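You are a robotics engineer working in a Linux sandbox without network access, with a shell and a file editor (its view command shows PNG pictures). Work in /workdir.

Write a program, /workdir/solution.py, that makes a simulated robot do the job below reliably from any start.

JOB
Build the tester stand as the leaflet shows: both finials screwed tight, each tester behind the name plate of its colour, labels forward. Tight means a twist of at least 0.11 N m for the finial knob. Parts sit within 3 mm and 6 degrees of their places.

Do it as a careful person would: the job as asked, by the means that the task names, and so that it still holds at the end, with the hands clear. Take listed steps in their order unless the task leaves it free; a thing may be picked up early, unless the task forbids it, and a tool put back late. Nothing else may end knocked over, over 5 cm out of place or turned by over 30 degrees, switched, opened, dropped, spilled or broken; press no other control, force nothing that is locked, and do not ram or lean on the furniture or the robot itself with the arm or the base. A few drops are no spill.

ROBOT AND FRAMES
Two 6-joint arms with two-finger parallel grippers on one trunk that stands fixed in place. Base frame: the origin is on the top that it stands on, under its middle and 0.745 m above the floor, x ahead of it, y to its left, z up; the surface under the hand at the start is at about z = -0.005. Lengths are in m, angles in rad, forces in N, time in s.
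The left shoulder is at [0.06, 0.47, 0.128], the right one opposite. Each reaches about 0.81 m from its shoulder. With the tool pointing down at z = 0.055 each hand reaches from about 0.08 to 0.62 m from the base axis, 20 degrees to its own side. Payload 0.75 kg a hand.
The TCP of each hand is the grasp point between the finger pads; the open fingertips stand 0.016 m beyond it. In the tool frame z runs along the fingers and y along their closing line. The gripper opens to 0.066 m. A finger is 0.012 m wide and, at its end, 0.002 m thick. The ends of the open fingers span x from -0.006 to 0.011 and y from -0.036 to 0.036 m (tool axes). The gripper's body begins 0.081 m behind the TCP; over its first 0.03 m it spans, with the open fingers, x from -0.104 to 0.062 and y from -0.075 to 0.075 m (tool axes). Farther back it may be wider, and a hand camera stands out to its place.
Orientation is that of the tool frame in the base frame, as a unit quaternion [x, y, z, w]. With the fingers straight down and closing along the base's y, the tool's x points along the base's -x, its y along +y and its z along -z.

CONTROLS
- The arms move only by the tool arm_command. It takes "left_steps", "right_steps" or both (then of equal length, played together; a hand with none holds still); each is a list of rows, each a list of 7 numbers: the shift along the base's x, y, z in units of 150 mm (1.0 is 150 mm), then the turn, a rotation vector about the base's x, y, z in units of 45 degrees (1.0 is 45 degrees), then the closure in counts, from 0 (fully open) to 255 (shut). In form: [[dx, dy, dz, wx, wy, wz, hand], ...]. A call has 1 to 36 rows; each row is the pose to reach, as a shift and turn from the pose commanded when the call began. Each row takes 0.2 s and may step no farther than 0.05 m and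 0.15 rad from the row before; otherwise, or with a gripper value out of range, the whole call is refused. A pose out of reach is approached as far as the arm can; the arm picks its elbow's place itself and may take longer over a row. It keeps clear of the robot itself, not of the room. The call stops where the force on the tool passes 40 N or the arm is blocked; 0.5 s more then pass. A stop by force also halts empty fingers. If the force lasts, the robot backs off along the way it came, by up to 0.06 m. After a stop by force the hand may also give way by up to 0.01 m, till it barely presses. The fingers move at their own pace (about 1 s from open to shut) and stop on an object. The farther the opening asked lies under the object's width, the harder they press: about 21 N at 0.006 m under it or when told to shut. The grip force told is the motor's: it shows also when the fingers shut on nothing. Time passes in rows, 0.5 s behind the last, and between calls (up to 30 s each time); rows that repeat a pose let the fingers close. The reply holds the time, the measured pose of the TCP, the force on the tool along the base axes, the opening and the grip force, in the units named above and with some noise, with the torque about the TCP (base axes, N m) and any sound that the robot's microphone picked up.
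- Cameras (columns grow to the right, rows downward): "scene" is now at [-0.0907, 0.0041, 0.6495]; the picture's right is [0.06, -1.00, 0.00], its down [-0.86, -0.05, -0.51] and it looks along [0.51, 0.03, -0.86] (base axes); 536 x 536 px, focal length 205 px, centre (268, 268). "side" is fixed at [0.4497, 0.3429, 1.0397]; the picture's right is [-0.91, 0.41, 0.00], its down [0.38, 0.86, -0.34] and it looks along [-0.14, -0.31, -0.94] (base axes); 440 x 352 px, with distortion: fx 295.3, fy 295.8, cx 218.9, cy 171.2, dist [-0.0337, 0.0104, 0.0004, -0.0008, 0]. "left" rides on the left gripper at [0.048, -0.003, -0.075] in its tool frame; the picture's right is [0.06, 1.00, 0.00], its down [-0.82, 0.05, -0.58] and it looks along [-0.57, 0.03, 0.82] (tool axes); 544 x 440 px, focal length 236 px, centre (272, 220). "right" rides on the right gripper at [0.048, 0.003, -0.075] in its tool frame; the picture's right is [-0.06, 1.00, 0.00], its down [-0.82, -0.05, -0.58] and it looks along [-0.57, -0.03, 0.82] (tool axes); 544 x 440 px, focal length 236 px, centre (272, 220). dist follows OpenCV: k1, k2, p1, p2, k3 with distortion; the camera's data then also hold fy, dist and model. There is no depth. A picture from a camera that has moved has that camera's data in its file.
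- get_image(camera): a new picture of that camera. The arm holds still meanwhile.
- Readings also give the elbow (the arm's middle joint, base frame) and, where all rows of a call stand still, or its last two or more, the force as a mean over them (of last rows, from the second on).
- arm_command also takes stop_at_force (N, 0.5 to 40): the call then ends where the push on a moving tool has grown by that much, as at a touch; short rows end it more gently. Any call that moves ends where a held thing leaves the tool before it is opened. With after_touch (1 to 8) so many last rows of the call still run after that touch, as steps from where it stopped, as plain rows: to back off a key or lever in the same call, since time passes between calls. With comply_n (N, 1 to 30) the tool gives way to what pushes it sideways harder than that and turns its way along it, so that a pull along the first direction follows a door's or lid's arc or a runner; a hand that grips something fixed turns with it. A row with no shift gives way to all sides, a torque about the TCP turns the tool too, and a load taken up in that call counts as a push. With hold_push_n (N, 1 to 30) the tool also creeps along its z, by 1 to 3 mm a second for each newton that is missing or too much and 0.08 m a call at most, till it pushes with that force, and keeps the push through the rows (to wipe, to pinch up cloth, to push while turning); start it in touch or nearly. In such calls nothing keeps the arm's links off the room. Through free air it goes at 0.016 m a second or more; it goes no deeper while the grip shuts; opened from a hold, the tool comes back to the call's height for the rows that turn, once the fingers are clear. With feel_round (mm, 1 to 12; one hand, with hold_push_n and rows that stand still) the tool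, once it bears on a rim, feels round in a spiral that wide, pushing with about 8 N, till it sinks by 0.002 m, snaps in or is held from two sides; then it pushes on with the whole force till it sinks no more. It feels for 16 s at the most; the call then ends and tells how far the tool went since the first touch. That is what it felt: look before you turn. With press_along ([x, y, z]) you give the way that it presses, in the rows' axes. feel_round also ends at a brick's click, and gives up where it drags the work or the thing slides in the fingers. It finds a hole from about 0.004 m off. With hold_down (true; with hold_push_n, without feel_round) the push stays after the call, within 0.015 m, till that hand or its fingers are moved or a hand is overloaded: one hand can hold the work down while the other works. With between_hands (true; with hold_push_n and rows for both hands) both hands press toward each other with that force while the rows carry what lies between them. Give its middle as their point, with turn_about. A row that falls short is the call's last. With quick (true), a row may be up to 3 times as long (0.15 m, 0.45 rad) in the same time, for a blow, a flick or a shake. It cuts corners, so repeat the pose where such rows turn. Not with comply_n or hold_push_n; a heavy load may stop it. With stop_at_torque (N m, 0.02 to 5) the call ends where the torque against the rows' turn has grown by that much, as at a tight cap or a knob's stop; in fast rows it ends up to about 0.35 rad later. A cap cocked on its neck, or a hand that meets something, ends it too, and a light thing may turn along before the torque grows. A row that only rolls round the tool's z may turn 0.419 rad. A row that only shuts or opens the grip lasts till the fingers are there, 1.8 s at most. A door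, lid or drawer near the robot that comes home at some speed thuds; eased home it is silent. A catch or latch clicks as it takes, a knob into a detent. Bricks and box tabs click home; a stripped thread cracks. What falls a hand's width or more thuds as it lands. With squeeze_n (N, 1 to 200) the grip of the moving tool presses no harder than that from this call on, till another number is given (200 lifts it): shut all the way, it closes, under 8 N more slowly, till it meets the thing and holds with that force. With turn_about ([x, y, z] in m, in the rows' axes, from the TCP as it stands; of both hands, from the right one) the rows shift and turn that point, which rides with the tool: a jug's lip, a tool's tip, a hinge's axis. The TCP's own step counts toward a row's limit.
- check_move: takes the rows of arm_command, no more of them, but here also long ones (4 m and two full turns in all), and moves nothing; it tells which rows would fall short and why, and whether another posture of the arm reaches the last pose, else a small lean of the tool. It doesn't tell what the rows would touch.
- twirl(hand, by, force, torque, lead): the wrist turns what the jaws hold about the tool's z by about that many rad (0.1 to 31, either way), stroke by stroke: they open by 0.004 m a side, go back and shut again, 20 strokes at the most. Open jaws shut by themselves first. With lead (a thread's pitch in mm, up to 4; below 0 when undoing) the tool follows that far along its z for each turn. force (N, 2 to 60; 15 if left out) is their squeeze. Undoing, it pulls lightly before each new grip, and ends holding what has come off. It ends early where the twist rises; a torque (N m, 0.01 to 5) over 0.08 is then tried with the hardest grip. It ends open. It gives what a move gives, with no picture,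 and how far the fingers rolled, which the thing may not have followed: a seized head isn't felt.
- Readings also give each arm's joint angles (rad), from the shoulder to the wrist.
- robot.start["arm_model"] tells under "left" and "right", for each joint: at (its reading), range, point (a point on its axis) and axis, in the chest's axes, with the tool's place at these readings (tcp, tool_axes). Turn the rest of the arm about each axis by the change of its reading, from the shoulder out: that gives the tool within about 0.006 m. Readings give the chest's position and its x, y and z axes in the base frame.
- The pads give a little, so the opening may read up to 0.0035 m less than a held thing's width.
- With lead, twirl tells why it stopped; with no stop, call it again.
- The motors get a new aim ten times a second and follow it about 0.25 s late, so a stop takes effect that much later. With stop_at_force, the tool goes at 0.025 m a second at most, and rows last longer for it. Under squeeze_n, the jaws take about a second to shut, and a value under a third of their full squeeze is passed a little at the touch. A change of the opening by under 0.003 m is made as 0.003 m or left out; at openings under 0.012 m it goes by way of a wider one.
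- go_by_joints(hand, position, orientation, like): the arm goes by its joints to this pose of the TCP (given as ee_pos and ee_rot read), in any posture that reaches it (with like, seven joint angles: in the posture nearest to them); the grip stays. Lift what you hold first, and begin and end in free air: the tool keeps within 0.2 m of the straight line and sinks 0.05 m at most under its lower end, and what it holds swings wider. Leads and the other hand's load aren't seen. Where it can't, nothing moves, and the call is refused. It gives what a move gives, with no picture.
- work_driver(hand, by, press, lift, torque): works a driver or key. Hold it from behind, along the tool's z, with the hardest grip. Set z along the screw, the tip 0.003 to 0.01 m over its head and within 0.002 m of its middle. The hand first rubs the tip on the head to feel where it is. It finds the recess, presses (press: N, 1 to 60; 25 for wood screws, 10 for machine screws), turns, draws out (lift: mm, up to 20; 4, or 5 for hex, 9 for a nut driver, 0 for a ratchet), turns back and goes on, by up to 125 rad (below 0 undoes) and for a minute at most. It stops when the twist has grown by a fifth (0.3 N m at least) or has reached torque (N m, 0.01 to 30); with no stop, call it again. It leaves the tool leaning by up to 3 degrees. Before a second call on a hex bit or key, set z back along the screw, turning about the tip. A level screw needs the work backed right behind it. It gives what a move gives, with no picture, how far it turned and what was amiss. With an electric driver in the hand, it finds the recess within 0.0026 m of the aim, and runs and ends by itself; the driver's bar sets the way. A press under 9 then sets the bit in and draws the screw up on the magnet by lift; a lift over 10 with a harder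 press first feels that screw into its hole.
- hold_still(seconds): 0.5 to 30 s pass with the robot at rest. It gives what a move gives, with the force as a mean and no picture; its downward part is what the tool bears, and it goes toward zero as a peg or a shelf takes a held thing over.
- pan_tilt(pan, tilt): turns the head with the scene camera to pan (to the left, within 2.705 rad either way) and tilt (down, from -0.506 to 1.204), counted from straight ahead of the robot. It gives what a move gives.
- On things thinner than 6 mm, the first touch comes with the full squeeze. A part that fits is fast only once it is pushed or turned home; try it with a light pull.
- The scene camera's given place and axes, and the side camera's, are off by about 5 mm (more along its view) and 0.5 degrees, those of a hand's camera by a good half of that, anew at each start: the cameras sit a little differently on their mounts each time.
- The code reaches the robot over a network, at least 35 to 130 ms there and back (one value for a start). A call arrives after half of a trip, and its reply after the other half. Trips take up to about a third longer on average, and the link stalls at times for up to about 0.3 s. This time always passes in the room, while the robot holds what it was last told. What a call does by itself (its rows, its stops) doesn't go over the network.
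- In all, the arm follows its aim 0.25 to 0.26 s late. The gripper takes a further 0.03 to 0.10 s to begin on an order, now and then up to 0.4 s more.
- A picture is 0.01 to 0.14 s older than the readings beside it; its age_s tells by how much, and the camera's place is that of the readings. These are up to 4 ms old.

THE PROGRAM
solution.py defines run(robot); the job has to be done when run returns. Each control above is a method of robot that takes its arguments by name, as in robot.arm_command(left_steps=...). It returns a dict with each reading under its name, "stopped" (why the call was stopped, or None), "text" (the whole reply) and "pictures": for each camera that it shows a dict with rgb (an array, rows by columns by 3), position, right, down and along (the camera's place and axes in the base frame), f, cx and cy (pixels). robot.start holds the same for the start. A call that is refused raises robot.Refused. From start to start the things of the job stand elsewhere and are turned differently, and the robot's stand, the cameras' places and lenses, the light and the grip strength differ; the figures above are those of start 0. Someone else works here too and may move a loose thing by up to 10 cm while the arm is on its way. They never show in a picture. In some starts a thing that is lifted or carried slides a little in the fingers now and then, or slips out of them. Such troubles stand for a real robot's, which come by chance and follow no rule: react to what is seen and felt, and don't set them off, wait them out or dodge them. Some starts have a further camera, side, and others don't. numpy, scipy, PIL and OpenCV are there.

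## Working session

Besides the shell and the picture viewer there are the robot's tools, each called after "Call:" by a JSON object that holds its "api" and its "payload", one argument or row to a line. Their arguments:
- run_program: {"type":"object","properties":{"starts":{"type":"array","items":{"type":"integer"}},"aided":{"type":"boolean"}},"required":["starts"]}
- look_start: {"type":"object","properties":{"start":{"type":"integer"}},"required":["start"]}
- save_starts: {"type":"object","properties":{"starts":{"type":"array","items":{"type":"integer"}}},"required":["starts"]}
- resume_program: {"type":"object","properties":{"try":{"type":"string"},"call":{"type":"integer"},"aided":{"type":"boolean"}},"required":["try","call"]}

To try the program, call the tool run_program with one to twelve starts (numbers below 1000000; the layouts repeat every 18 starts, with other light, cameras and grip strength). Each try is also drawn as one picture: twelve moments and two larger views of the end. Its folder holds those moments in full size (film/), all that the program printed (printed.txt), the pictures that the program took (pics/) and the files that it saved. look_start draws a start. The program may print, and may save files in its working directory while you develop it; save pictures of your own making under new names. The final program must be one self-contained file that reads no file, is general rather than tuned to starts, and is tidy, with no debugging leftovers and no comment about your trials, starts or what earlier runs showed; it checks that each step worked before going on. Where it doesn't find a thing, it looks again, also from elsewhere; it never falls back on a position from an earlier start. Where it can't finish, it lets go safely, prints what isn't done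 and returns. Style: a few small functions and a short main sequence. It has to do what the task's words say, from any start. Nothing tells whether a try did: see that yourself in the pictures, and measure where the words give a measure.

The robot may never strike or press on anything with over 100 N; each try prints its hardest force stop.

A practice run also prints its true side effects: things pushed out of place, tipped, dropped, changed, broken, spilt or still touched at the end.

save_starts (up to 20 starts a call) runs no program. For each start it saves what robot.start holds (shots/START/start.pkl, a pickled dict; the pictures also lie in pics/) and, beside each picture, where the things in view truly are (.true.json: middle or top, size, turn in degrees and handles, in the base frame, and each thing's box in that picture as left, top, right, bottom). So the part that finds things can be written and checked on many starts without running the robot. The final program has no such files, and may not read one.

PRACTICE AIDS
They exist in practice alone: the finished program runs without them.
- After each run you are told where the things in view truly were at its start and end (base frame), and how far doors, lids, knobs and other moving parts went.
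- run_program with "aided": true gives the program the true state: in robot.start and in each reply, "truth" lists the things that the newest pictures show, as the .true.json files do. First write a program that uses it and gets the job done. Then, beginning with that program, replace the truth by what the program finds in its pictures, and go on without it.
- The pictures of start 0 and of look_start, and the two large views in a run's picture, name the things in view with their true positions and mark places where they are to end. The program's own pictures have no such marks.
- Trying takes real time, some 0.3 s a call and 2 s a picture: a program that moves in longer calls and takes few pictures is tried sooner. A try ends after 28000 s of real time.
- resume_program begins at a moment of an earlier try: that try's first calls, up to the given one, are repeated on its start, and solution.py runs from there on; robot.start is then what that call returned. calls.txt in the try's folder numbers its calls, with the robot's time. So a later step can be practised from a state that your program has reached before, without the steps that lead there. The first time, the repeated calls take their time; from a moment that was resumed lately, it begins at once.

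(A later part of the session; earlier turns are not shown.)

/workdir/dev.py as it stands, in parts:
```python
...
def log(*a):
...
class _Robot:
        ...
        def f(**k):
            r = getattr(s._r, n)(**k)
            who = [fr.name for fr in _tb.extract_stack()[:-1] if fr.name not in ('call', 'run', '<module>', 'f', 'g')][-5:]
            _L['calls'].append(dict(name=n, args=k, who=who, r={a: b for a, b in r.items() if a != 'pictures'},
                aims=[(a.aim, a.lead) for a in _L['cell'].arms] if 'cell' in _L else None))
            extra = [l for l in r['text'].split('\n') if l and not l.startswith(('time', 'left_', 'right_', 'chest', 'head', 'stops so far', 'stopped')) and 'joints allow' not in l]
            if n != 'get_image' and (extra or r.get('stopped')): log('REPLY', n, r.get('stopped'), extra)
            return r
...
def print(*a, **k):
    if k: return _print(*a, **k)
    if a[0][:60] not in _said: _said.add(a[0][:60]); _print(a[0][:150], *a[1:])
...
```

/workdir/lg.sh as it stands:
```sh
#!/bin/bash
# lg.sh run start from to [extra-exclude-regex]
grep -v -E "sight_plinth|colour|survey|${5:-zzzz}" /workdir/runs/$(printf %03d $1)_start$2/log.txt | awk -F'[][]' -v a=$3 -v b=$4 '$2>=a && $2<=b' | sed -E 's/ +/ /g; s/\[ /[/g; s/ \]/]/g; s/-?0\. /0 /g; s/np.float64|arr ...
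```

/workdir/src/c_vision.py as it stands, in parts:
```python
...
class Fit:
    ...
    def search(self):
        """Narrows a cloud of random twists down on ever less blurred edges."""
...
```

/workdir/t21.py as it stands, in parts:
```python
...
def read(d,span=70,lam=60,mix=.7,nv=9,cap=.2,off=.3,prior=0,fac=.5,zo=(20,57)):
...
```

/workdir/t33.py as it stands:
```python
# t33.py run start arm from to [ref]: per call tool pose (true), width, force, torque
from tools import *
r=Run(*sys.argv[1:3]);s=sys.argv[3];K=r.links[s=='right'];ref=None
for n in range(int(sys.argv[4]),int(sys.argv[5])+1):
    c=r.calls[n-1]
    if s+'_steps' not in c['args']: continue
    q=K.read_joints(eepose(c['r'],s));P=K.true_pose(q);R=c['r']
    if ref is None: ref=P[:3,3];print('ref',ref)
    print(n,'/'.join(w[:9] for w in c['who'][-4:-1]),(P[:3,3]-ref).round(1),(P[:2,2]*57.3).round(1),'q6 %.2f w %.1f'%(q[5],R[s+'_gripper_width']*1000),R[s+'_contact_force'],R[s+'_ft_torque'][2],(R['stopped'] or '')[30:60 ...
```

```bash
cd /workdir && cat src/j_handling.py
```

```text
# ---------------------------------------------------------------- picking and placing

PECKS = [(0, 0), (0, 0), *circle(0, 0, 0, 1.5, 6)[[0, 3, 1, 4, 2, 5], :2]]
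TOUCH_FORCE = 9  # N
LEAST_FRICTION, SEATING_TORQUE, FINIAL_TORQUE = 0.06, 0.06, 0.17  # N m; the last two count beyond the wrist's friction
STROKE = 2.8  # rad to either side of the last joint's zero
FINIAL_FOOT = 22  # how far a finial's foot stands beyond the tool point as it is screwed
IN_HAND = spread([1.5, 0.8, 1.5], [0.8, 2, 0.5])


def look(cell, eyes, thing, holder):
    """Pictures from these arms' cameras, by which what bears the thing is located anew."""
    views = [arm.photograph() for arm in eyes]
    if holder:
        seen = [track(cell, cell.plinth, views[:1], spread([2, 2, 1.5], [0, 0, 0.5]))]
        seen += [align(cell, view) for view in views[1:]]
        seen += [track(cell, post, views, spread([0.7, 0.7, 0], [1, 1, 0]))
                 for post in cell.posts if holder is post or thing is cell.header]
        if len(eyes) > 1 and not any(seen):
            raise Trouble(f"the {holder.name} is not where it was")
    return views


def check_resting(cell, eyes, thing):
    """Locates a thing finely from where the hands are; it counts as lost if it isn't there."""
    views = look(cell, eyes, thing, thing.holder)
    if thing is cell.plinth:
        if not track(cell, thing, views, spread([5, 5, 1], [0, 0, 2])):
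            raise Trouble("the plinth is not where it was")
    elif not recognise(cell, thing, views):
        cell.lose(thing, thing.pose)
        raise Trouble(f"the {thing.name} is not where it should be")
    log("SEEN", thing, thing.pose)  # LOG


def squared(grip, shape):
    """A held thing's pose in the tool, set flat against the pads."""
    across = unit(grip[1, :3] * [1, 1, 0]) if shape in ROUND else grip[1, :3].round()
    grip = twist([0, 0, 0, *np.cross(grip[:3, :3] @ across, [0, 1, 0])]) @ grip
    return shift(y=-grip[1, 3] * (abs(grip[1, 3]) < 10)) @ grip


def is_possible(cell, shape, pose, goal):
    """Whether a shape at this pose keeps out of all solids, but for the recess of its goal."""
    points = apply(pose, shape.points)
    points = points[shape.distance(apply(inv(goal), points)) > 3]
    return all((solid.distance(apply(inv(at), points)) > -2).all() for solid, at in cell.solids())


def colour_share(thing, pose, views):
    """How much of a thing at this pose shows its colour just within its edges."""
    points = apply(pose, [0.85 * thing.shape.points + 0.15 * thing.shape.middle])
    return np.mean([view.likeness(points, thing.hue) for view in views])


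def swivelled(cell, arm, views):
    """The held thing's pose in the tool after that swivel between the pads which the views bear out best."""
    def evidence(grip):
        outlines = [Outline(view, arm.load.shape, tool @ grip, screens=cell.solids()) for view in views]
        edges = [outline.agreement(outline.pixels[None], 1.5)[0] / (len(outline.pixels) + 10) for outline in outlines
                 if len(outline.pixels)]
        return sum(edges) / len(views) + colour_share(arm.load, tool @ grip, views)

    tool = arm.pose
    return max((shift(z=4) @ turn(y=angle) @ shift(z=-4) @ arm.grip for angle in range(-54, 55, 2)), key=evidence)


def check_held(cell, arm, views, goal):
    """Locates the held thing: where it was first gripped, where it was last seen, or farther off."""
    shape, tool = arm.load.shape, arm.pose
    slack = IN_HAND * np.repeat([1, 0.01 if shape is FINIAL else 1], 3)
    farther = (swivelled(cell, arm, views), [3, 1, 3, 1, 1, 1]) if shape is HEADER else (arm.grip, [4, 1, 4, 2, 5, 3])
    first, last, slid = (Fit(shape, tool @ squared(grip, shape), views, slack * wider, cell.solids(), tool)
                         for grip, wider in ((arm.first_grip, 1), (arm.grip, 1), farther))
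    doubts = {first: 0, last: 0.03, slid: 0.06 if shape is HEADER or is_possible(cell, shape, slid.pose, goal) else 1}
    fit = max(doubts, key=lambda fit: fit.quality + 1.3 * colour_share(arm.load, fit.pose, views) - doubts[fit])
    if fit.quality < 0.3:
        raise Trouble(f"the {arm.load.name} has shifted in the fingers")
    arm.grip = inv(tool) @ fit.pose @ turn(z=heading(inv(fit.pose) @ tool @ arm.grip) * (shape in ROUND))
    if shape is TESTER:
        label = read_label(cell, arm.load, tool @ arm.grip, views)
        arm.grip = arm.grip @ turn(z=label * (abs(label) < 25))
    log("HELD", arm.load, tool @ arm.grip)  # LOG


def grasp(cell, arm, thing, grip):
    """Closes the hand on a thing, unless a close look shows that it needs another grip."""
    arm.other.park()
    arm.opening, planned = OPEN, thing.pose
    arm.travel(arm.links.joints_for(backed_off(planned @ grip.pose)))
    check_resting(cell, [arm], thing)
    if (abs(difference(thing.pose, planned)) > spread(6, 8)).any():
        return False
    tool = thing.pose @ grip.pose
    arm.opening = min(grip.width + 16, OPEN)
    is_flat = thing.shape is PLATE and not is_upright(thing.pose)
    arm.approach(shift(z=3 * is_flat) @ tool, way=way_out(tool), within=1.2)
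    log("at grip", difference(arm.pose, tool) / spread(1, 1))  # LOG
    if is_flat:
        sink(arm, 12, 2)
    if norm(difference(arm.pose, tool)[:3]) > 5 + 2 * is_flat:
        raise Trouble(f"the hand does not get to the {thing.name}")
    arm.set_fingers(0)
    log("gripped", thing.name, round(arm.width, 1), difference(arm.pose, tool) / spread(1, 1))  # LOG
    if not max(grip.width - 3.5, 0.7) < arm.width < grip.width + 1.4 + thing.shape.radius / 70:
        cell.lose(thing, thing.pose)
        raise Trouble(f"the fingers missed the {thing.name}")
    arm.load = thing
    arm.grip = arm.first_grip = shift(y=-(inv(arm.pose) @ tool)[1, 3]) @ inv(arm.pose) @ thing.pose
    return True


def sink(arm, most, step=5):
    """Lowers the hand till it, or what it holds, bears on something."""
    start = arm.pose
    for depth in np.arange(step, most + step, step):
        arm.slide(shift(z=-depth) @ start, step=5)
        log("   sink", depth, difference(arm.pose, start)[:3].round(1), arm.cell.readings[arm.side + "_contact_force"])  # LOG
        if (arm.pose - start)[2, 3] + depth > 2.5 and arm.cell.readings[arm.side + "_contact_force"][2] > TOUCH_FORCE:
            break
    arm.follow([arm.q])


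def bring_observer(arm, goal, depth):
    """Has the other hand's camera watch the place where the held thing goes in, if it can."""
    foot = arm.load.shape.points[arm.load.shape.points[:, 2] == 0]
    seated = goal @ inv(arm.grip)
    room = [solid for tool in (arm.pose, seated, backed_off(seated)) for solid in arm.solids(arm.links.joints_for(tool))]
    if arm.load.shape is FINIAL:
        room += [(PALM, seated @ turn(z=angle)) for angle in range(0, 360, 45)]
    try:
        points = apply(shift(z=depth + 15) @ goal, foot)
        arm.other.look_at([*points, *np.minimum(points, [np.inf, np.inf, 80])], 280 + goal[2, 3] / 4, 25 * arm.other.sign, 35,
                          avoid=room, face=goal[:3, 1] if arm.load.shape is HEADER else None)
        return [arm.other]
    except Trouble:
        return []


def between_posts(cell, goal):
    """The header card's pose between the tops of the posts, which have play in their sockets."""
    left, right = (apply(post.pose, (0, 0, 180))[:2] for post in cell.posts)
    return shift(*(left + right) / 2, goal[2, 3]) @ turn(z=np.arctan2(*(right - left)[::-1]) / DEG)


def insert(cell, arm, spot):
    """Carries the held thing to a spot and lowers it, again and again till the cameras show it in."""
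    thing, (goal, depth, holder) = arm.load, spot
    foot = thing.shape.points[thing.shape.points[:, 2] == 0]
    on_holder = inv(holder.pose) @ goal if holder else None

    def sight():
        """Locates the goal and the thing anew; gives how far aside and how high its foot is."""
        nonlocal goal
        views = look(cell, eyes, thing, holder)
        goal = holder.pose @ on_holder if holder else goal
        goal = between_posts(cell, goal) if depth == GROOVE_DEPTH else goal
        check_held(cell, arm, views, goal)
        off = apply(arm.pose @ arm.grip, foot) - apply(goal, foot)
        log("sight", thing.name, "aside %.1f above %.1f" % (norm(off[:, :2].mean(0)), off[:, 2].max()), difference(arm.pose @ arm.grip, goal) / spread(1, 1))  # LOG
        return norm(off[:, :2].mean(0)), abs(off[:, 2]).max()

    def sinks_under(height, by):
        sink(arm, by)
        aside, above = sight()
        return not depth or aside < 8 and above < height

    # The header card swivels in the fingers where a corner catches, so its entry is checked first.
    stages = [(depth - 5, 20)] * (depth == GROOVE_DEPTH) + [(min(2 + depth / 4, 7), depth + 16)]
    arm.travel(arm.links.joints_for(shift(z=depth + LIFT) @ goal @ inv(arm.grip)))
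    eyes = [arm] + (bring_observer(arm, goal, depth) if holder and depth else [])
    for peck in PECKS:
        sight()
        tool = shift(*peck) @ goal @ inv(arm.grip)
        if cell.gap(hand_solids(tool, arm.width), cell.solids(), 0) < -3:
            raise Trouble(f"the {thing.name} sits too far askew in the fingers")
        arm.approach(shift(z=depth + 3.5) @ tool, arm.grip[:3, 3], within=0.6 if depth else 2)
        log("hover", difference(arm.pose @ arm.grip, tool @ arm.grip) / spread(1, 1))  # LOG
        if all(sinks_under(*stage) for stage in stages):
            cell.move(thing, goal)
            thing.sunk, thing.holder = depth, holder
            return eyes
        lowest = apply(arm.pose @ arm.grip, foot)[:, 2].min()
        arm.slide(shift(z=goal[2, 3] + depth + LIFT - lowest) @ arm.pose, step=8)
    raise Trouble(f"the {thing.name} does not go in")


def over_stud(arm, post, height):
    """The tool, wound back for a stroke, when the foot of its finial is so high over a post at this pose."""
    tool = shift(*apply(post, (0, 0, 189 + height + FINIAL_FOOT))) @ pointing(0, 0)
    return tool @ turn(z=(-STROKE - arm.links.joints_for(tool)[5]) / DEG)


def post_lag(cell, arm, post, tool):
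    """How far a post's stud lies from the held finial, along the closing line, after a pull to this pose."""
    arm.slide(tool, step=3)
    views, foot, tip = [arm.photograph()], apply(arm.pose, arm.grip[:3, 3]), (0, 0, 196)
    fits = [Fit(POST, guess, views, spread([3, 3, 0], [1.5, 1.5, 1]), cell.solids(post) + cell.loads(), guess @ shift(z=190))
            for guess in (post.pose, shift(*foot - apply(post.pose, tip)) @ post.pose)]
    lag = apply(max(fits, key=lambda fit: fit.quality).pose, tip) - foot
    log("pulled", (lag @ tool[:3, :3]).round(1), difference(arm.pose, tool)[:3], cell.readings[arm.side + "_contact_force"])  # LOG
    return lag @ tool[:3, 1]


def start_thread(cell, arm, post):
    """Turns the held finial on a post's stud till the post follows a light pull to either side."""
    finial = arm.load
    arm.travel(arm.links.joints_for(over_stud(arm, post.pose, STUD_LENGTH + LIFT)))
    eyes = [arm] + bring_observer(arm, over_stud(arm, post.pose, 0) @ arm.grip, STUD_LENGTH)
    for peck in PECKS:
        check_held(cell, arm, look(cell, eyes, finial, post), finial.seat.pose)
        if arm.grip[2, 3] < FINIAL_FOOT - 7:
            raise Trouble(f"the {finial.name} has slid up between the fingers")
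        tool = shift(*peck) @ over_stud(arm, post.pose, STUD_LENGTH - FINIAL_FOOT) @ shift(*-arm.grip[:3, 3])
        arm.approach(shift(z=3.5) @ tool, arm.grip[:3, 3])
        log("hover", difference(arm.pose, tool) / spread(1, 1), arm.grip[:3, 3])  # LOG
        finial.pose, finial.sunk, finial.holder = finial.seat
        arm.slide(shift(z=-8) @ arm.pose, step=3)
        arm.roll(STROKE)
        lifted = shift(z=5) @ tool @ turn(z=2 * STROKE / DEG)
        arm.slide(lifted, step=3)
        one_way, other_way = (post_lag(cell, arm, post, lifted @ shift(y=aside)) for aside in (6, -6))
        arm.slide(lifted, step=3)
        if other_way - one_way < 4.5:
            arm.slide(shift(z=-5) @ lifted, step=3)
            return eyes
        arm.roll(-STROKE)
        arm.slide(shift(z=9) @ tool, step=3)
        finial.sunk, finial.holder = 0, None
    raise Trouble(f"the {finial.name} does not catch its thread")


def screw_tight(cell, arm):
    """Runs a finial down stroke by stroke, till it withstands the short turns that begin a stroke."""
    def twist_after(angle):
        arm.roll(angle - STROKE)
        log("   twist", angle, cell.readings[arm.side + "_ft_torque"][2])  # LOG
        return cell.readings[arm.side + "_ft_torque"][2]

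    finial, friction, seems_down = arm.load, [], False
    for _ in range(16):
        arm.set_fingers(42)
        friction.append(abs(twist_after(0)))
        arm.slide(over_stud(arm, finial.holder.seat.pose, 10))
        arm.approach(over_stud(arm, finial.holder.seat.pose, 0), within=1.2)
        arm.set_fingers(0)
        if arm.width < 21:
            raise Trouble(f"the fingers missed the {finial.name}")
        resistance, was_down, seems_down = 0, seems_down, False
        for angle in np.arange(0.1, 0.64, 0.05):  # the pads bite only once on each facet of the knob
            resistance = max(resistance, twist_after(angle) - max(np.mean(friction), LEAST_FRICTION))
            if resistance > FINIAL_TORQUE:
                finial.is_tight = True
                return
            if angle > 0.22 and resistance < 0.6 * FINIAL_TORQUE and not was_down:
                seems_down = arm.roll(STROKE, stop_at_torque=SEATING_TORQUE) or arm.width < 21
                break
        log("stroke", round(arm.q[5], 2), cell.readings[arm.side + "_ft_torque"][2], apply(inv(finial.pose), arm.pose[:3, 3]), round(arm.width, 1))  # LOG
    raise Trouble(f"the {finial.name} does not get tight")


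def let_go(arm):
    """Opens a little and backs away."""
    arm.load = None
    arm.set_fingers(min(arm.width + 16, OPEN))
    with suppress(Trouble):
        arm.slide(backed_off(arm.pose), step=10, rest=0)
    arm.set_fingers(OPEN)
    arm.trim()


def transfer(cell, thing, move):
    """Takes a thing to the move's spot or, if it doesn't go in there, back to where it was."""
    arm, origin, eyes = move.arm, thing.spot, [move.arm]
    if thing.holder not in cell.posts:
        thing.sunk, thing.holder, thing.is_tight = 0, None, False
        arm.slide(shift(z=origin.depth + LIFT + 4) @ arm.pose, step=6)
        arm.trim()
        try:
            eyes = start_thread(cell, arm, thing.base) if move.spot.holder in cell.posts else insert(cell, arm, move.spot)
        except Trouble:
            if not thing.sunk and arm.still_holds():
                arm.other.park()
                insert(cell, arm, origin)
                let_go(arm)
            raise
    if thing.holder in cell.posts:
        screw_tight(cell, arm)
    let_go(arm)
    check_resting(cell, eyes, thing)


def carry_out(cell, thing, move):
    """Makes a move. A grip that ends in trouble is remembered, so that another is tried next."""
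    log("STATE", cell, thing)  # LOG
    thing.failed_grips.append((move.arm, thing.pose @ move.grip.pose))
    if grasp(cell, move.arm, thing, move.grip):
        transfer(cell, thing, move)
    thing.failed_grips.pop()


def bring(cell, thing):
    """Gets a thing into its place, in as many moves as that takes."""
    for _ in range(8):
        if thing.pose is None:
            raise Trouble(f"the {thing.name} is not to be found")
        if thing.is_done:
            return
        move = plan(cell, thing, thing.seat)
        if move is None:
            raise Trouble(f"no hand can bring the {thing.name} to its place")
        carry_out(cell, thing, move)
    raise Trouble(f"the {thing.name} does not come right")


def set_ready(cell, finial):
    """Stands a finial where a hand can take it once the posts are up, if that is needed and can be done."""
    for _ in range(6):
        spot = finial.pose is not None and waiting_spot(cell, finial)
        move = spot and plan(cell, finial, spot)
        if not move:
            return
        carry_out(cell, finial, move)


def draw_near(cell):
    """Slides the plinth, which is too heavy to carry, to where both hands can work on it."""
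    plinth = cell.plinth
    for _ in range(4):
        by = plinth_slide(cell)
        move = by is not None and plan(cell, plinth, Spot(moved(plinth.pose, by), 0, None))
        if not move:
            return
        _, arm, grip, (goal, *_) = move
        if grasp(cell, arm, plinth, grip):
            lag, steps = np.zeros(6), 2 + int(max(abs(by) / spread(35, 12)))
            for share in [*np.linspace(1, 0, steps)[1:], 0]:
                wanted = moved(goal, -by * share)
                arm.slide(shift(z=3) @ moved(wanted, lag) @ inv(arm.grip), step=6)
                plinth.pose = level(arm.pose @ arm.grip, cell.table)
                if track(cell, plinth, [arm.photograph()], spread(4, [2, 2, 4])):
                    plinth.pose = level(plinth.pose, cell.table)
                    arm.grip = arm.grip @ inv(level(arm.pose @ arm.grip, cell.table)) @ plinth.pose
                lag = np.clip(lag + 0.7 * difference(wanted, plinth.pose), -spread(12, 4), spread(12, 4))
                log("slid", difference(plinth.pose, wanted) / spread(1, 1), difference(arm.pose @ arm.grip, plinth.pose)[2].round(1), round(arm.width, 1), cell.readings[arm.side + "_contact_force"])  # LOG
            arm.slide(plinth.pose @ inv(arm.grip), step=6)
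            let_go(arm)
            check_resting(cell, [arm], plinth)


def clear_hands(cell):
    """Sets down whatever is still held, and notes that it has to be looked for."""
    for arm in cell.arms:
        if arm.load not in (None, cell.plinth):
            if not arm.load.sunk and arm.still_holds():
                sink(arm, arm.pose[2, 3], 8)
            cell.lose(arm.load, level(arm.pose @ arm.grip, cell.table + 14))
        if arm.opening < OPEN:
            let_go(arm)
```

```bash
cd /workdir && W=200 ./lg.sh 28 62 199 225 "colour" | head -60; python3 t33.py 28 62 right 205 224
```

```text
[199] fit 291 refit PLINTH_AND_RISER q 0.72 n 97 [0.23 0.23 1.73 0 0 0.]
[199] fit 292 refit PLINTH_AND_RISER q 0.77 n 222 [-0.35 -0.02 -1.36 0.08 0.13 -0.02]
[199] sight right post aside 4.1 above 56.1 [-2.59 3.16 55.85 -0.87 0.66 0.09]
[207] hover [0.09 0.62 29.74 0.44 0.02 0.11]
[208] sink 5 [-0.6 -0.9 -4.3] [4.6, 7.2, 0.3]
[209] sink 10 [-0.7 -1.5 -9.8] [0.6, 1.8, 0.8]
[210] sink 15 [-0.9 -1.2 -15.2] [-0.2, -0.1, -0.3]
[211] sink 20 [-1. -1.2 -18.4] [1.2, 2.7, 4.8]
[212] sink 25 [-0.6 -0.9 -19.8] [1.1, 3.2, 9.6]
[215] fit 296 refit PLINTH_AND_RISER q 0.77 n 96 [0.63 0.02 0.91 0 0 -0.29]
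[215] fit 297 refit PLINTH_AND_RISER q 0.76 n 211 [-0.73 0.1 -1.97 0.15 0.13 0.12]
[215] sight right post aside 1.1 above 9.1 [-0.07 -1.06 9.03 0.48 -0.09 0.51]
[218] fit 301 refit PLINTH_AND_RISER q 0.25 n 95 [2.1 -2.91 1.35 0 0 0.2]
[218] fit 302 refit PLINTH_AND_RISER q 0.33 n 216 [-3.49 0.24 1.22 -0.11 0.16 -0.3]
[218] TROUBLE the plinth is not where it was ['carry_out', 'transfer', 'insert', 'sight', 'look']
[222] REPLY arm_command stopped in row 10 (right hand): the held thing left the tool; the commanded pose is now the measured one []
[222] TROUBLE the right arm did not get there (stopped in row 10 (right hand): the held thing left the tool; the commanded pose is now the measured one) ['transfer', 'insert', 'travel', 'follow', 'com
ref [ 280.62 -125.8   179.43]
205 approach/slide/follow [0. 0. 0.] [  0.5 -14.3] q6 2.59 w 21.4 [4.7, 8.4, -0.6] -0.03 
206 approach/slide/follow [0. 0. 0.] [  0.5 -14.3] q6 2.59 w 21.4 [3.8, 8.1, -1.0] -0.1 
207 approach/slide/follow [ 0.1 -0.  -0. ] [  0.5 -14.3] q6 2.59 w 21.4 [3.9, 7.1, -0.6] 0.02 
208 sink/slide/follow [-0.5 -0.9 -4.3] [  0.4 -14.5] q6 2.59 w 21.4 [4.6, 7.2, 0.3] 0.1 
209 sink/slide/follow [-0.6 -1.5 -9.8] [  0.5 -14.3] q6 2.59 w 21.4 [0.6, 1.8, 0.8] 0.02 
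210 sink/slide/follow [ -0.8  -1.2 -15.2] [  0.6 -14.3] q6 2.60 w 21.4 [-0.2, -0.1, -0.3] 0.08 
211 sink/slide/follow [ -0.9  -1.2 -18.4] [  0.6 -14.3] q6 2.60 w 21.4 [1.2, 2.7, 4.8] -0.09 
212 sink/slide/follow [ -0.5  -0.9 -19.8] [  0.8 -14.1] q6 2.60 w 21.4 [1.1, 3.2, 9.6] -0.04 
213 sinks_und/sink/follow [ -0.4  -0.9 -19.8] [  0.8 -14.1] q6 2.60 w 21.4 [0.4, 0.3, 1.1] -0.01 
216 insert/slide/follow [-1.5 -0.8 16.5] [  0.2 -14.8] q6 2.59 w 21.4 [-3.2, -1.0, -15.8] -0.3 
219 transfer/still_hol/set_finge [-1.5 -0.8 16.9] [  0.2 -14.8] q6 2.59 w 21.4 [-2.1, -1.0, -14.7] -0.3 
221 insert/travel/follow [ 78.9 -34.5  78.1] [-5.8  0.5] q6 0.54 w 22.1 [-11.1, -6.3, -17.6] -0.59 
222 insert/travel/follow [128.5 -45.   92. ] [-3.3  8.2] q6 -0.22 w 0.0 [3.0, 2.0, 1.0] 0.01 : the held thing left the tool
223 clear_han/still_hol/set_finge [128.5 -45.   92. ] [-3.3  8.2] q6 -0.22 w 0.0 [2.9, 1.3, 1.5] -0.02 
224 clear_han/let_go/set_finge [128.5 -45.   92. ] [-3.3  8.2] q6 -0.22 w 16.0 [1.5, 1.1, 1.0] -0.04 
```

```bash
cd /workdir && cat > t53.py <<'E'
import re,glob,sys
for d in sorted(sum((glob.glob(f'runs/{r}_start*') for r in sys.argv[2:]),[])):
    L=open(d+'/log.txt').read().splitlines()
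    cur=[];hov=''
    for l in L:
        if ' hover ' in l: cur=[];hov=re.sub(r'\s+',' ',l.split('hover')[1])
        m=re.search(r'sink (\d+) \[(.*?)\] \[(.*?)\]',l)
        if m:
            p=[float(x) for x in m[2].split()];f=[float(x) for x in m[3].split(',')]
            cur.append('%.0f/%.0f'%(-p[2],f[2]))
        m=re.search(r'sight (.*) aside (\S+) above (\S+)',l)
        if m and cur:
            if sys.argv[1] in m[1] and 'finial' not in m[1]: print(d[5:],m[1][:5],' '.join(cur),'|',m[2],m[3],hov)
            cur=[]
E
python3 t53.py post 023 027 028 | cut -c1-150
```

```text
027_start54 left  2/4 7/1 13/0 18/1 24/0 27/3 27/12 | 0.6 1.7  [ 0.22 0.09 28.92 0.16 -0.66 0.08]
027_start54 right 5/0 7/1 14/2 18/2 22/1 27/1 30/2 30/9 30/11 | 0.2 0.3  [ 0.22 -0.55 30.59 -0.35 0.07 -0.14]
027_start55 left  4/-1 6/1 12/2 18/1 24/1 29/0 28/8 29/12 | 0.7 1.6  [ 1.64 0.04 29.89 0.23 -0.47 -0.05]
027_start55 right 3/1 7/2 12/2 17/2 22/-0 27/1 27/13 | 1.1 0.7  [-0.3 -0.47 27.81 0.03 -0.24 0. ]
027_start56 left  -1/2 4/3 10/1 15/0 19/-0 24/1 28/3 28/7 28/6 | 0.8 0.9  [-0.74 -1.87 28.06 -0.39 0.4 0.16]
027_start56 right 3/1 10/1 14/2 20/1 24/-2 25/1 27/6 27/18 | 0.3 0.9  [ 0.19 0.24 27.95 -0.01 -0.4 0.16]
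027_start57 left  3/2 10/2 15/0 19/1 23/3 24/1 29/3 29/8 30/11 | 0.4 -0.5  [ 0.6 -1.05 29.33 -0.15 0.13 0.05]
027_start57 right 4/2 10/1 13/1 18/1 23/1 27/1 28/10 | 0.6 1.7  [ 0.25 -0.04 29.79 0.35 0.26 -0.26]
027_start58 left  2/4 2/5 2/9 2/8 2/8 2/12 | 6.5 27.0  [-0.22 0.51 28.33 0.3 0.16 0.21]
027_start58 left  4/1 7/2 12/1 17/2 23/1 27/1 29/4 29/6 29/8 | 0.7 0.5  [-2.3 0.37 28.84 0.56 0.1 0.07]
027_start58 right 3/1 8/1 12/1 16/2 20/-0 26/4 26/10 | 0.3 1.3  [-0.93 0.63 27.56 -0.25 0.35 -0.02]
027_start59 left  4/1 7/0 15/1 17/1 22/1 27/2 27/8 27/6 27/8 | 0.2 2.2  [-0.31 -0.67 29.23 -0.61 -0.27 -0.16]
027_start59 right 6/2 12/2 16/1 21/2 26/1 30/1 31/12 | 0.7 -0.5  [-0.54 -0.13 30.33 0.01 0.55 -0.01]
027_start60 left  1/2 10/1 15/0 20/2 25/1 25/11 | 1.5 0.8  [-0.47 0.38 30.05 0.08 -0.26 -0.02]
027_start60 right 2/2 3/10 | 5.8 27.4  [-0.74 1.97 29.81 0.17 0.38 0.48]
027_start60 right 3/4 8/1 14/0 18/2 22/1 26/2 27/11 | 0.2 1.3  [ 1.47 0.21 28.05 -0.28 -0.43 -0.12]
027_start61 left  3/1 5/3 10/2 15/2 19/1 24/0 29/1 29/6 29/10 | 0.7 1.2  [ 0.11 0.13 30.07 -0.11 0.29 -0.36]
027_start61 right 5/0 10/1 15/-0 21/1 25/1 29/3 29/13 | 1.4 1.1  [ 0.15 -0.22 29.95 0.24 0. 0.25]
028_start62 left  3/1 4/4 11/0 16/2 21/0 28/5 28/6 28/3 29/13 | 1.4 1.3  [-0.06 -0.03 29.35 0.14 -0.37 0. ]
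028_start62 right 4/0 10/1 15/-0 18/5 20/10 | 1.1 9.1  [ 0.09 0.62 29.74 0.44 0.02 0.11]
028_start63 left  3/1 5/3 10/1 16/0 21/1 26/1 29/5 29/9 28/8 | 0.5 1.4  [ 0.32 -0.09 29.51 -0.32 0.44 0.22]
028_start63 right 6/0 8/3 16/0 20/2 24/3 28/3 31/12 | 0.5 -1.2  [ 0.28 0.14 30.36 0.42 -0.33 0.09]
028_start64 left  5/2 12/2 18/1 19/-0 27/0 27/0 27/8 28/10 | 0.7 1.3  [ 0.14 0.39 28.72 -0.52 -0.05 -0.12]
028_start64 right 5/0 9/1 13/1 17/0 22/2 28/1 29/11 | 0.3 0.9  [ 0.49 -0.32 29.93 0.21 -0.09 -0.05]
028_start65 left  2/-1 2/6 2/6 2/9 3/10 | 2.2 25.3  [-0.31 -2.55 27.14 -0.62 0.37 -0.13]
028_start65 left  3/1 8/2 13/2 17/1 21/3 25/4 29/2 30/4 30/8 | 1.0 -0.9  [-0.17 -0.56 28.62 0.29 -0.25 0.03]
028_start65 right 3/1 7/1 14/1 19/1 24/1 27/7 27/13 | 0.9 1.5  [-0.61 -0.61 28.14 -0.45 -0.25 0.1 ]
028_start66 left  3/4 8/0 13/1 18/0 23/1 28/6 28/12 | 0.7 1.1  [-0.12 -0.33 29.12 0.35 -0.29 -0.05]
028_start66 right 6/2 12/2 17/1 22/0 26/1 29/2 30/4 30/8 30/9 | 0.5 0.4  [ 0.2 0.32 30.23 0.3 0.3 0.1 ]
028_start67 left  2/0 9/1 16/1 20/1 25/1 29/2 29/5 29/7 29/11 | 0.7 0.3  [ 0.07 0.27 28.91 0.04 0.19 -0.05]
028_start67 right 3/1 12/1 17/0 20/1 25/2 29/4 30/11 | 1.8 -0.3  [ 0.13 0.45 29.95 -0.15 -0.18 0.01]
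028_start68 left  3/2 3/4 13/0 21/0 24/-1 28/7 28/9 28/8 28/8 | 0.6 0.9  [ 0.77 0.59 27.96 0.46 -0.19 -0.04]
028_start68 right 4/1 9/0 13/2 19/2 24/1 27/1 28/4 28/8 28/6 | 0.0 1.2  [-0.17 -0.06 29.12 0.44 0.04 -0.19]
028_start69 left  4/1 8/1 13/0 18/2 23/1 28/3 28/11 | 1.6 1.3  [-0.09 0.19 29.18 -0.1 -0.06 -0.12]
028_start69 right 1/0 1/6 2/10 | 4.0 26.7  [ 0.41 1.17 27.9 0.08 -0.28 -0.31]
028_start69 right 1/2 8/-1 12/1 16/2 20/2 25/4 27/5 27/10 | 4.1 1.2  [-1.31 -0.58 27.48 0.1 0.54 0.14]
```

```bash
cd /workdir && cat src/g_finding.py src/z_main.py src/f_cell.py
```

```text
# ---------------------------------------------------------------- finding things

TRAY_SLOTS = {POST: ("right", [(-75, 100), (75, 100)]), HEADER: ("left", [(0, 106)]),
              PLATE: ("left", [(-72, -41), (0, -41), (72, -41), (-40, -106), (40, -106)])}
LEAST_SCORE, SURE_SCORE = 0.33, 0.5


def best_fit(shape, guesses, views, slack, screens=()):
    return max((Fit(shape, guess, views, slack, screens) for guess in guesses), key=lambda fit: fit.quality)


def find_large(shape, view, around, reach, angles, height_slack=0.):
    """The best fit of an upright shape within reach of a point."""
    poses, shifts = [shift(*around) @ turn(z=angle) for angle in angles], grid(reach, 6)
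    scores = sweep(shape, poses, shifts, [view], 0.7, 200)
    guesses = [shift(*shifts[scores[i].argmax()]) @ poses[i] for i in np.argsort(-scores.max(1))[:6]]
    return best_fit(shape, guesses, [view], spread([4, 4, height_slack], [0, 0, 2]))


def surface_height(cell, points, *but):
    """Height of the table, mat, plinth or riser that would bear a thing at each point."""
    height = np.full(len(points), cell.table)
    for shape, pose in cell.solids(*but):
        if shape in (PLINTH, RISER, *MATS.values()):
            over = shape.distance(apply(inv(pose), points) * [1, 1, 0] + shape.middle) < 6
            height[over] = np.maximum(height[over], pose[2, 3] + 2 * shape.middle[2])
    return height


def resting(shape, attitude):
    """The pose in which a shape rests on the origin in this attitude."""
    x, y, _ = apply(attitude, shape.middle)
    return shift(-x, -y, -apply(attitude, shape.points)[:, 2].min()) @ attitude


def attitudes(shape, step):
    """The ways in which a shape can stand, and those in which it can lie."""
    headings = [turn(z=angle) for angle in range(0, 360, step)]
    standing = {TESTER: [turn()], CUP: [turn()], FINIAL: [turn(), turn(x=180)], RISER: headings,
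                POST: headings[:180 // step], PLATE: headings[:180 // step]}
    rolls = (90,) if shape in ROUND else {POST: (0, 90), HEADER: ()}.get(shape, (0,))
    return standing.get(shape, []), [level @ turn(x=-90) @ turn(z=roll) for level, roll in product(headings, rolls)]


def looseness(shape, pose, is_sunk):
    """The slack of a thing in a slot, or of one that slides and swivels but hardly tilts."""
    if is_sunk:
        return spread([2.5, 2.5, 4], 0) if shape is FINIAL else spread([1.5, 1.5, 0.5], [1, 1, 0.7])
    up = abs(pose[2, :3])
    return spread(2.5 - 1.5 * up, (1 + 3 * up) * [1, 1, shape not in ROUND])


def likely_poses(cell, thing, poses, views):
    """The four shifts of these poses over the table that the views bear out best."""
    step, blur = (3, 0.7) if thing.shape.radius < 30 else (4, 1.5)
    found = []
    for tile in grid((288, 528), 96) + (320, -20, 0):
        shifts = tile + grid(48, step)
        shifts[:, 2] = surface_height(cell, shifts, thing)
        scores = sweep(thing.shape, poses, shifts, views, blur, 40, cell.solids(thing), [thing.hue])
        found.append(np.c_[scores.max(0), scores.argmax(0), shifts])
    found = np.vstack(found)
    for _ in range(4):
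        best = found[found[:, 0].argmax()]
        yield shift(*best[2:]) @ poses[int(best[1])]
        found = found[norm(found[:, 2:4] - best[2:4], axis=1) > 20]


def showing(cell, thing, pose, views):
    """The nearest views that would show the thing at this pose."""
    core = apply(pose, thing.shape.core)
    views = [view for view in views if view.sees(core, cell.solids(thing)).mean() > 0.4]
    far = {view: norm(view.pose[:3, 3] - core[0]) for view in views}
    views.sort(key=far.get)
    return views[:2] + [view for view in views[2:6] if far[view] < 1.35 * far[views[1]]]


def hole_evidence(pose, views):
    """How far the views bear out that a finial's dark hole lies where this pose has it."""
    darkness = []
    for view in views:
        if unit(apply(inv(pose), view.pose[:3, 3]))[2] < -0.45:
            hole, face = sample(view.tone, view.project(apply(pose, [circle(0, 0, 0, r) for r in (1.3, 7)]))).mean(2)
            darkness.append(np.clip(np.percentile(face, 10) - np.median(hole) - 0.1, -0.15, 0.2))
    return np.mean(darkness or [0 if is_upright(pose) else -0.02])


def name_evidence(pose, views):
    """How far the views bear out that a lying plate's top is lettered and its foot blank."""
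    bands = apply(pose, [grid((14, 3), 1.5)[:, [0, 2, 1]] + (0, 0, z) for z in (22, 5)])
    darkness = [np.diff(sample(view.tone, view.project(bands)).mean((1, 2))) for view in views]
    return np.clip(np.mean(darkness or [0]), -0.15, 0.1) * (not is_upright(pose))


def confirm(cell, thing, guesses, views, is_sunk=False, least=LEAST_SCORE):
    """Takes the guess for the thing's pose at which outline and colour fit best. Gives its score, or 0."""
    best, shape, others = 0, thing.shape, cell.solids(thing)
    evidence = {FINIAL: hole_evidence, PLATE: name_evidence}.get(shape, lambda *_: 0)
    for guess in guesses:
        near, pivot = showing(cell, thing, guess, views), guess if is_sunk else guess @ shift(*shape.middle)
        fit = Fit(shape, guess, near, looseness(shape, guess, is_sunk), others, pivot)
        colour = sum(view.likeness(apply(fit.pose, [shape.core]), thing.hue)[0] for view in near) / (len(near) + 0.1)
        score = (fit.quality + evidence(fit.pose, near)) * min(1, colour / 0.35)
        is_free = all(other.distance(apply(inv(at) @ fit.pose, [shape.middle])) > -3 for other, at in others)
        log("   ", thing.name, "colour %.2f q %.2f score %.2f" % (colour, fit.quality, score * is_free), len(near), fit.pose[:3, 3], fit.pose[2, 2].round(2))  # LOG
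        if is_free and score > max(best, least):
            best, thing.pose = score, fit.pose
    return best


def lookalikes(cell, thing):
    """The poses that are easily mistaken for the one that a loose thing is thought to have."""
    x, y, z = apply(thing.pose, thing.shape.middle)
    if thing.shape is FINIAL:
        ways_up = product(set(surface_height(cell, circle(x, y, 0, 12), thing)), sum(attitudes(FINIAL, 20), []))
        return [shift(x, y, floor) @ resting(FINIAL, attitude) for floor, attitude in ways_up]
    reversed_pose = shift(x, y, z) @ turn(z=180) @ shift(-x, -y, -z) @ thing.pose
    return [reversed_pose] if thing.shape is RISER or not is_upright(thing.pose) else []


def recognise(cell, thing, views, margin=0.06):
    """Confirms a thing where it is thought to be, whichever way round it is there. Gives its score, or 0."""
    others = [] if thing.sunk else lookalikes(cell, thing)
    score = confirm(cell, thing, [thing.pose], views, thing.sunk, LEAST_SCORE * (0.8 if thing.sunk else 1))
    score = confirm(cell, thing, others, views, least=max(LEAST_SCORE, score + margin)) or score
    if thing is cell.riser and thing.is_done:
        thing.pose = thing.seat.pose
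    if score and thing.shape is TESTER and is_upright(thing.pose):
        thing.pose = thing.pose @ turn(z=read_label(cell, thing, thing.pose, views))
    return score


def find_loose(cell, thing, views, least):
    """Looks all over the table for a thing that stands or lies loose."""
    score = 0
    for group in attitudes(thing.shape, 10):
        if group and (score < SURE_SCORE or thing.last_pose is not None):
            guesses = likely_poses(cell, thing, [resting(thing.shape, one) for one in group], views)
            score = confirm(cell, thing, guesses, views, least=max(score, least)) or score
    if score:
        thing.sunk, thing.holder = 0, None
    return score


def slots(cell, thing):
    """The slots that the trays have for things of this shape."""
    side, places = TRAY_SLOTS.get(thing.shape, ("left", []))
    return [Spot(dict(cell.scenery)[MATS[side]] @ shift(x, y, 14 - SLOT_DEPTH), SLOT_DEPTH, None) for x, y in places]


def find(cell, thing, views):
    """Looks for a thing in the slots of its tray, in its seat and loose. Gives its score, or 0."""
    spots = slots(cell, thing) + ([thing.seat] if thing.base.pose is not None else [])
    score = confirm(cell, thing, [spot.pose for spot in spots], views, is_sunk=True)
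    if score:
        _, thing.sunk, thing.holder = min(spots, key=lambda spot: norm(spot.pose - thing.pose))
    may_be_empty_slot = thing.shape is PLATE and not thing.holder and thing.last_pose is not None
    if not score or may_be_empty_slot:
        score = find_loose(cell, thing, views, max(score, LEAST_SCORE)) or score
    return score and max(recognise(cell, thing, views, margin=0), LEAST_SCORE)


def read_label(cell, tester, pose, views):
    """The angle from a tester's front, at this pose, to where the views show its label.

    The label shows against the glass in those colours that the glass holds back. From afar, a
    small angle cannot be told from none.
    """
    angles = np.arange(-180, 180, 1.)
    outward = np.c_[np.sin(angles * DEG), -np.cos(angles * DEG), 0 * angles]
    points = apply(pose, 15 * outward[:, None] + np.outer([20, 57, *range(27, 52, 3)], UP))
    covered = np.cos((angles[:, None] - angles) * DEG) > np.cos(LABEL_SPAN * DEG)
    tint = cv2.cvtColor(np.float32([[[tester.hue, 1, 1]]]), cv2.COLOR_HSV2RGB).ravel()
    score = 0.4 * np.exp(-(angles / 15) ** 2)
    for view in views:
        eye = apply(inv(pose), view.pose[:3, 3]) - 40 * UP
        facing = (outward * unit(eye * [1, 1, 0] - 15 * outward)).sum(1)
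        seen = view.sees(points.reshape(-1, 3), cell.solids(tester)).reshape(len(angles), -1)
        pale = sample(view.tone, view.project(points)) @ ((1 - tint) / sum(1 - tint) - 0.7 * tint / sum(tint))
        edge = np.tanh(5 * np.median(((np.roll(pale, -2, 0) - np.roll(pale, 2, 0)) * seen)[:, 2:], 1))
        face = (np.tanh(5 * (np.median(pale[:, 2:], 1)[:, None] - pale[:, :2])) - 0.25) * seen[:, :2]
        weight = np.maximum(facing - 0.5, 0) * norm(eye[:2]) * 1e4 / norm(eye) ** 3
        score += covered @ (weight * face.mean(1) * (seen.mean(1) > 0.7))
        score += 45 * (np.roll(weight * edge, LABEL_SPAN) - np.roll(weight * edge, -LABEL_SPAN))
    log("label", angles[score.argmax()], score.max().round(1))  # LOG
    angle, distance = angles[score.argmax()], min(norm((view.pose - pose)[:3, 3]) for view in views)
    return angle * (abs(angle) > (distance - 200) / 20)


def refit(cell, thing, views, slack, frame=None):
    """A thing's pose by these views, or None if they show too little of it. A seated riser counts as plinth."""
    parts = (thing, cell.riser) if thing is cell.plinth and cell.riser.is_done else (thing,)
    shape = PLINTH_AND_RISER if len(parts) > 1 else thing.shape
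    fit = Fit(shape, thing.pose, views, slack, cell.solids(*parts) + cell.loads(), frame)
    return fit.pose if fit.quality > 0.42 and fit.count > 40 else None


def track(cell, thing, views, slack):
    """Corrects a thing's pose from views that show enough of it."""
    pose = refit(cell, thing, views, slack)
    if pose is not None:
        cell.move(thing, pose)
    return pose is not None


def align(cell, view):
    """Corrects a view's camera so that it shows the plinth where that is known to be."""
    pose = refit(cell, cell.plinth, [view], spread(2, 0.3), view.pose)
    if pose is not None:
        view.correct(cell.plinth.pose @ inv(pose) @ view.pose)
    return pose is not None


# ---------------------------------------------------------------- the job

def assemble(cell):
    """Follows the leaflet from the first step that is not done."""
    if not cell.riser.is_done:
        draw_near(cell)
        for finial in cell.finials:
            set_ready(cell, finial)
    for part in cell.parts:
        bring(cell, part)


def run(robot):
    """Looks at everything and builds what is missing, till a look shows the whole stand."""
    cell, look_over = Cell(robot), survey
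    for _ in range(14):
        try:
            clear_hands(cell)
            look_over(cell)
            look_over = take_stock
            if all(part.is_done for part in cell.parts):
                print("The stand is built.")
                return
            assemble(cell)
        except Trouble as trouble:
            print(f"Trouble: {trouble}.")
    with suppress(Trouble):
        clear_hands(cell)
        for arm in cell.arms:
            arm.park()
    print("Giving up. Not done:", ", ".join(part.name for part in cell.parts if not part.is_done) or "the last check")


# ---------------------------------------------------------------- the workplace

# A pose for a thing, so deep in its holder.
Spot = namedtuple("Spot", "pose depth holder")


class Thing:
    """A part: where it is, and its seat, which lies `depth` deep under a point of its base."""

    def __init__(self, name, shape, hue=None, base=None, at=(0, 0, 0), depth=0):
        self.name, self.shape, self.hue = name, shape, hue
        self.base, self.at, self.depth = base, at, depth
        self.pose, self.sunk, self.holder, self.is_tight = None, 0, None, False
        self.last_pose, self.failed_grips = None, []

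    @property
    def spot(self):
        return Spot(self.pose, self.sunk, self.holder)

    @property
    def seat(self):
        return Spot(self.base.pose @ shift(*self.at) @ shift(z=-self.depth), self.depth, self.base)

    @property
    def is_done(self):
        if self.holder is not self.base or not self.sunk:
            return False
        off = inv(self.seat.pose) @ self.pose
        return norm(off[:2, 3]) < 8 and {TESTER: abs(heading(off)) < 3.5, FINIAL: self.is_tight}.get(self.shape, True)


class Cell:
    """The robot and what it knows of the things before it."""

    def __init__(self, robot):
        self.robot, self.readings = robot, robot.start
        self.arms = [Arm(self, "left", 1), Arm(self, "right", -1)]
        plinth = self.plinth = Thing("plinth", PLINTH)
        riser = self.riser = Thing("riser", RISER, WALNUT, plinth, (0, 25, 32), POCKET_DEPTH)
        self.posts = [Thing(f"{side} post", POST, BRASS, plinth, (x, 70, 32), SOCKET_DEPTH)
                      for side, x in (("left", -112), ("right", 112))]
        self.header = Thing("header card", HEADER, BLACK, plinth, (0, 70, 221 - SOCKET_DEPTH), GROOVE_DEPTH)
        self.finials = [Thing(f"finial of the {post.name}", FINIAL, GOLD, post, (0, 0, 197), STUD_LENGTH)
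                        for post in self.posts]
        back, front = {"blue": -64, "purple": 64}, {"amber": -75, "pink": 0, "green": 75}
        self.plates = [Thing(f"{colour} plate", PLATE, HUES[colour], base, (x, y, z), SLOT_DEPTH)
                       for row, base, y, z in ((back, riser, -19.5, 36), (front, plinth, -72, 32))
                       for colour, x in reversed(row.items())]
        self.testers = [Thing(f"{colour} tester", TESTER, HUES[colour], base, (x, y, z), WELL_DEPTH)
                        for row, base, y, z in ((back, riser, 8, 36), (front, plinth, -37, 32))
                        for colour, x in row.items()]
        self.cup = Thing("blotter cup", CUP, BLACK, riser, (0, 8, 36), WELL_DEPTH)
        self.things = [plinth, riser, *self.posts, self.header, *self.finials, *self.plates,
                       self.testers[0], self.cup, *self.testers[1:]]
        self.parts = self.things[1:]
        self.body = [(POLE, shift())] + [(ARM_BASE, shift(*arm.links.shoulder[:2])) for arm in self.arms]
        self.scenery, self.table = list(self.body), 0.

    def call(self, control, **arguments):
        try:
            self.readings = getattr(self.robot, control)(**arguments)
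        except self.robot.Refused as refusal:
            raise Trouble(f"the robot refused a move ({refusal})")
        return self.readings

    def solids(self, *but):
        held = [arm.load for arm in self.arms]
        return self.scenery + [(t.shape, t.pose) for t in self.things if t.pose is not None and t not in (*but, *held)]

    def loads(self):
        return [(arm.load.shape, arm.pose @ arm.grip) for arm in self.arms if arm.load not in (None, self.plinth)]

    def lost(self):
        return [(t.shape, t.last_pose) for t in self.parts if t.pose is None and t.last_pose is not None]

    def obstacles(self, arm):
        """What an arm has to avoid; a lost thing may well be near where it was."""
        return self.solids() + self.lost() + arm.other.solids(arm.other.q)

    def gap(self, solids, others, enough):
        lowest = min((shape.points @ pose[2, :3]).min() + pose[2, 3] for shape, pose in solids)
        return clearance(solids, others, min(enough, lowest - self.table))

    def move(self, thing, pose):
        """Notes a thing's new pose; what it holds goes with it."""
        for other in self.things:
            if other.holder is thing:
                self.move(other, pose @ inv(thing.pose) @ other.pose)
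        thing.pose = pose

    def lose(self, thing, pose):
        """Notes that a thing, last known at this pose, has to be looked for."""
        for other in self.things:
            if other.holder is thing:
                self.lose(other, other.pose)
        thing.pose, thing.sunk, thing.holder, thing.last_pose = None, 0, None, pose

    def overview(self, pan=0.):
        self.call("pan_tilt", pan=pan, tilt=1.0)
        picture = self.robot.get_image(camera="scene")["pictures"]["scene"]
        return View(picture, camera_pose(picture), [solid for arm in self.arms for solid in arm.solids(arm.q)])
```

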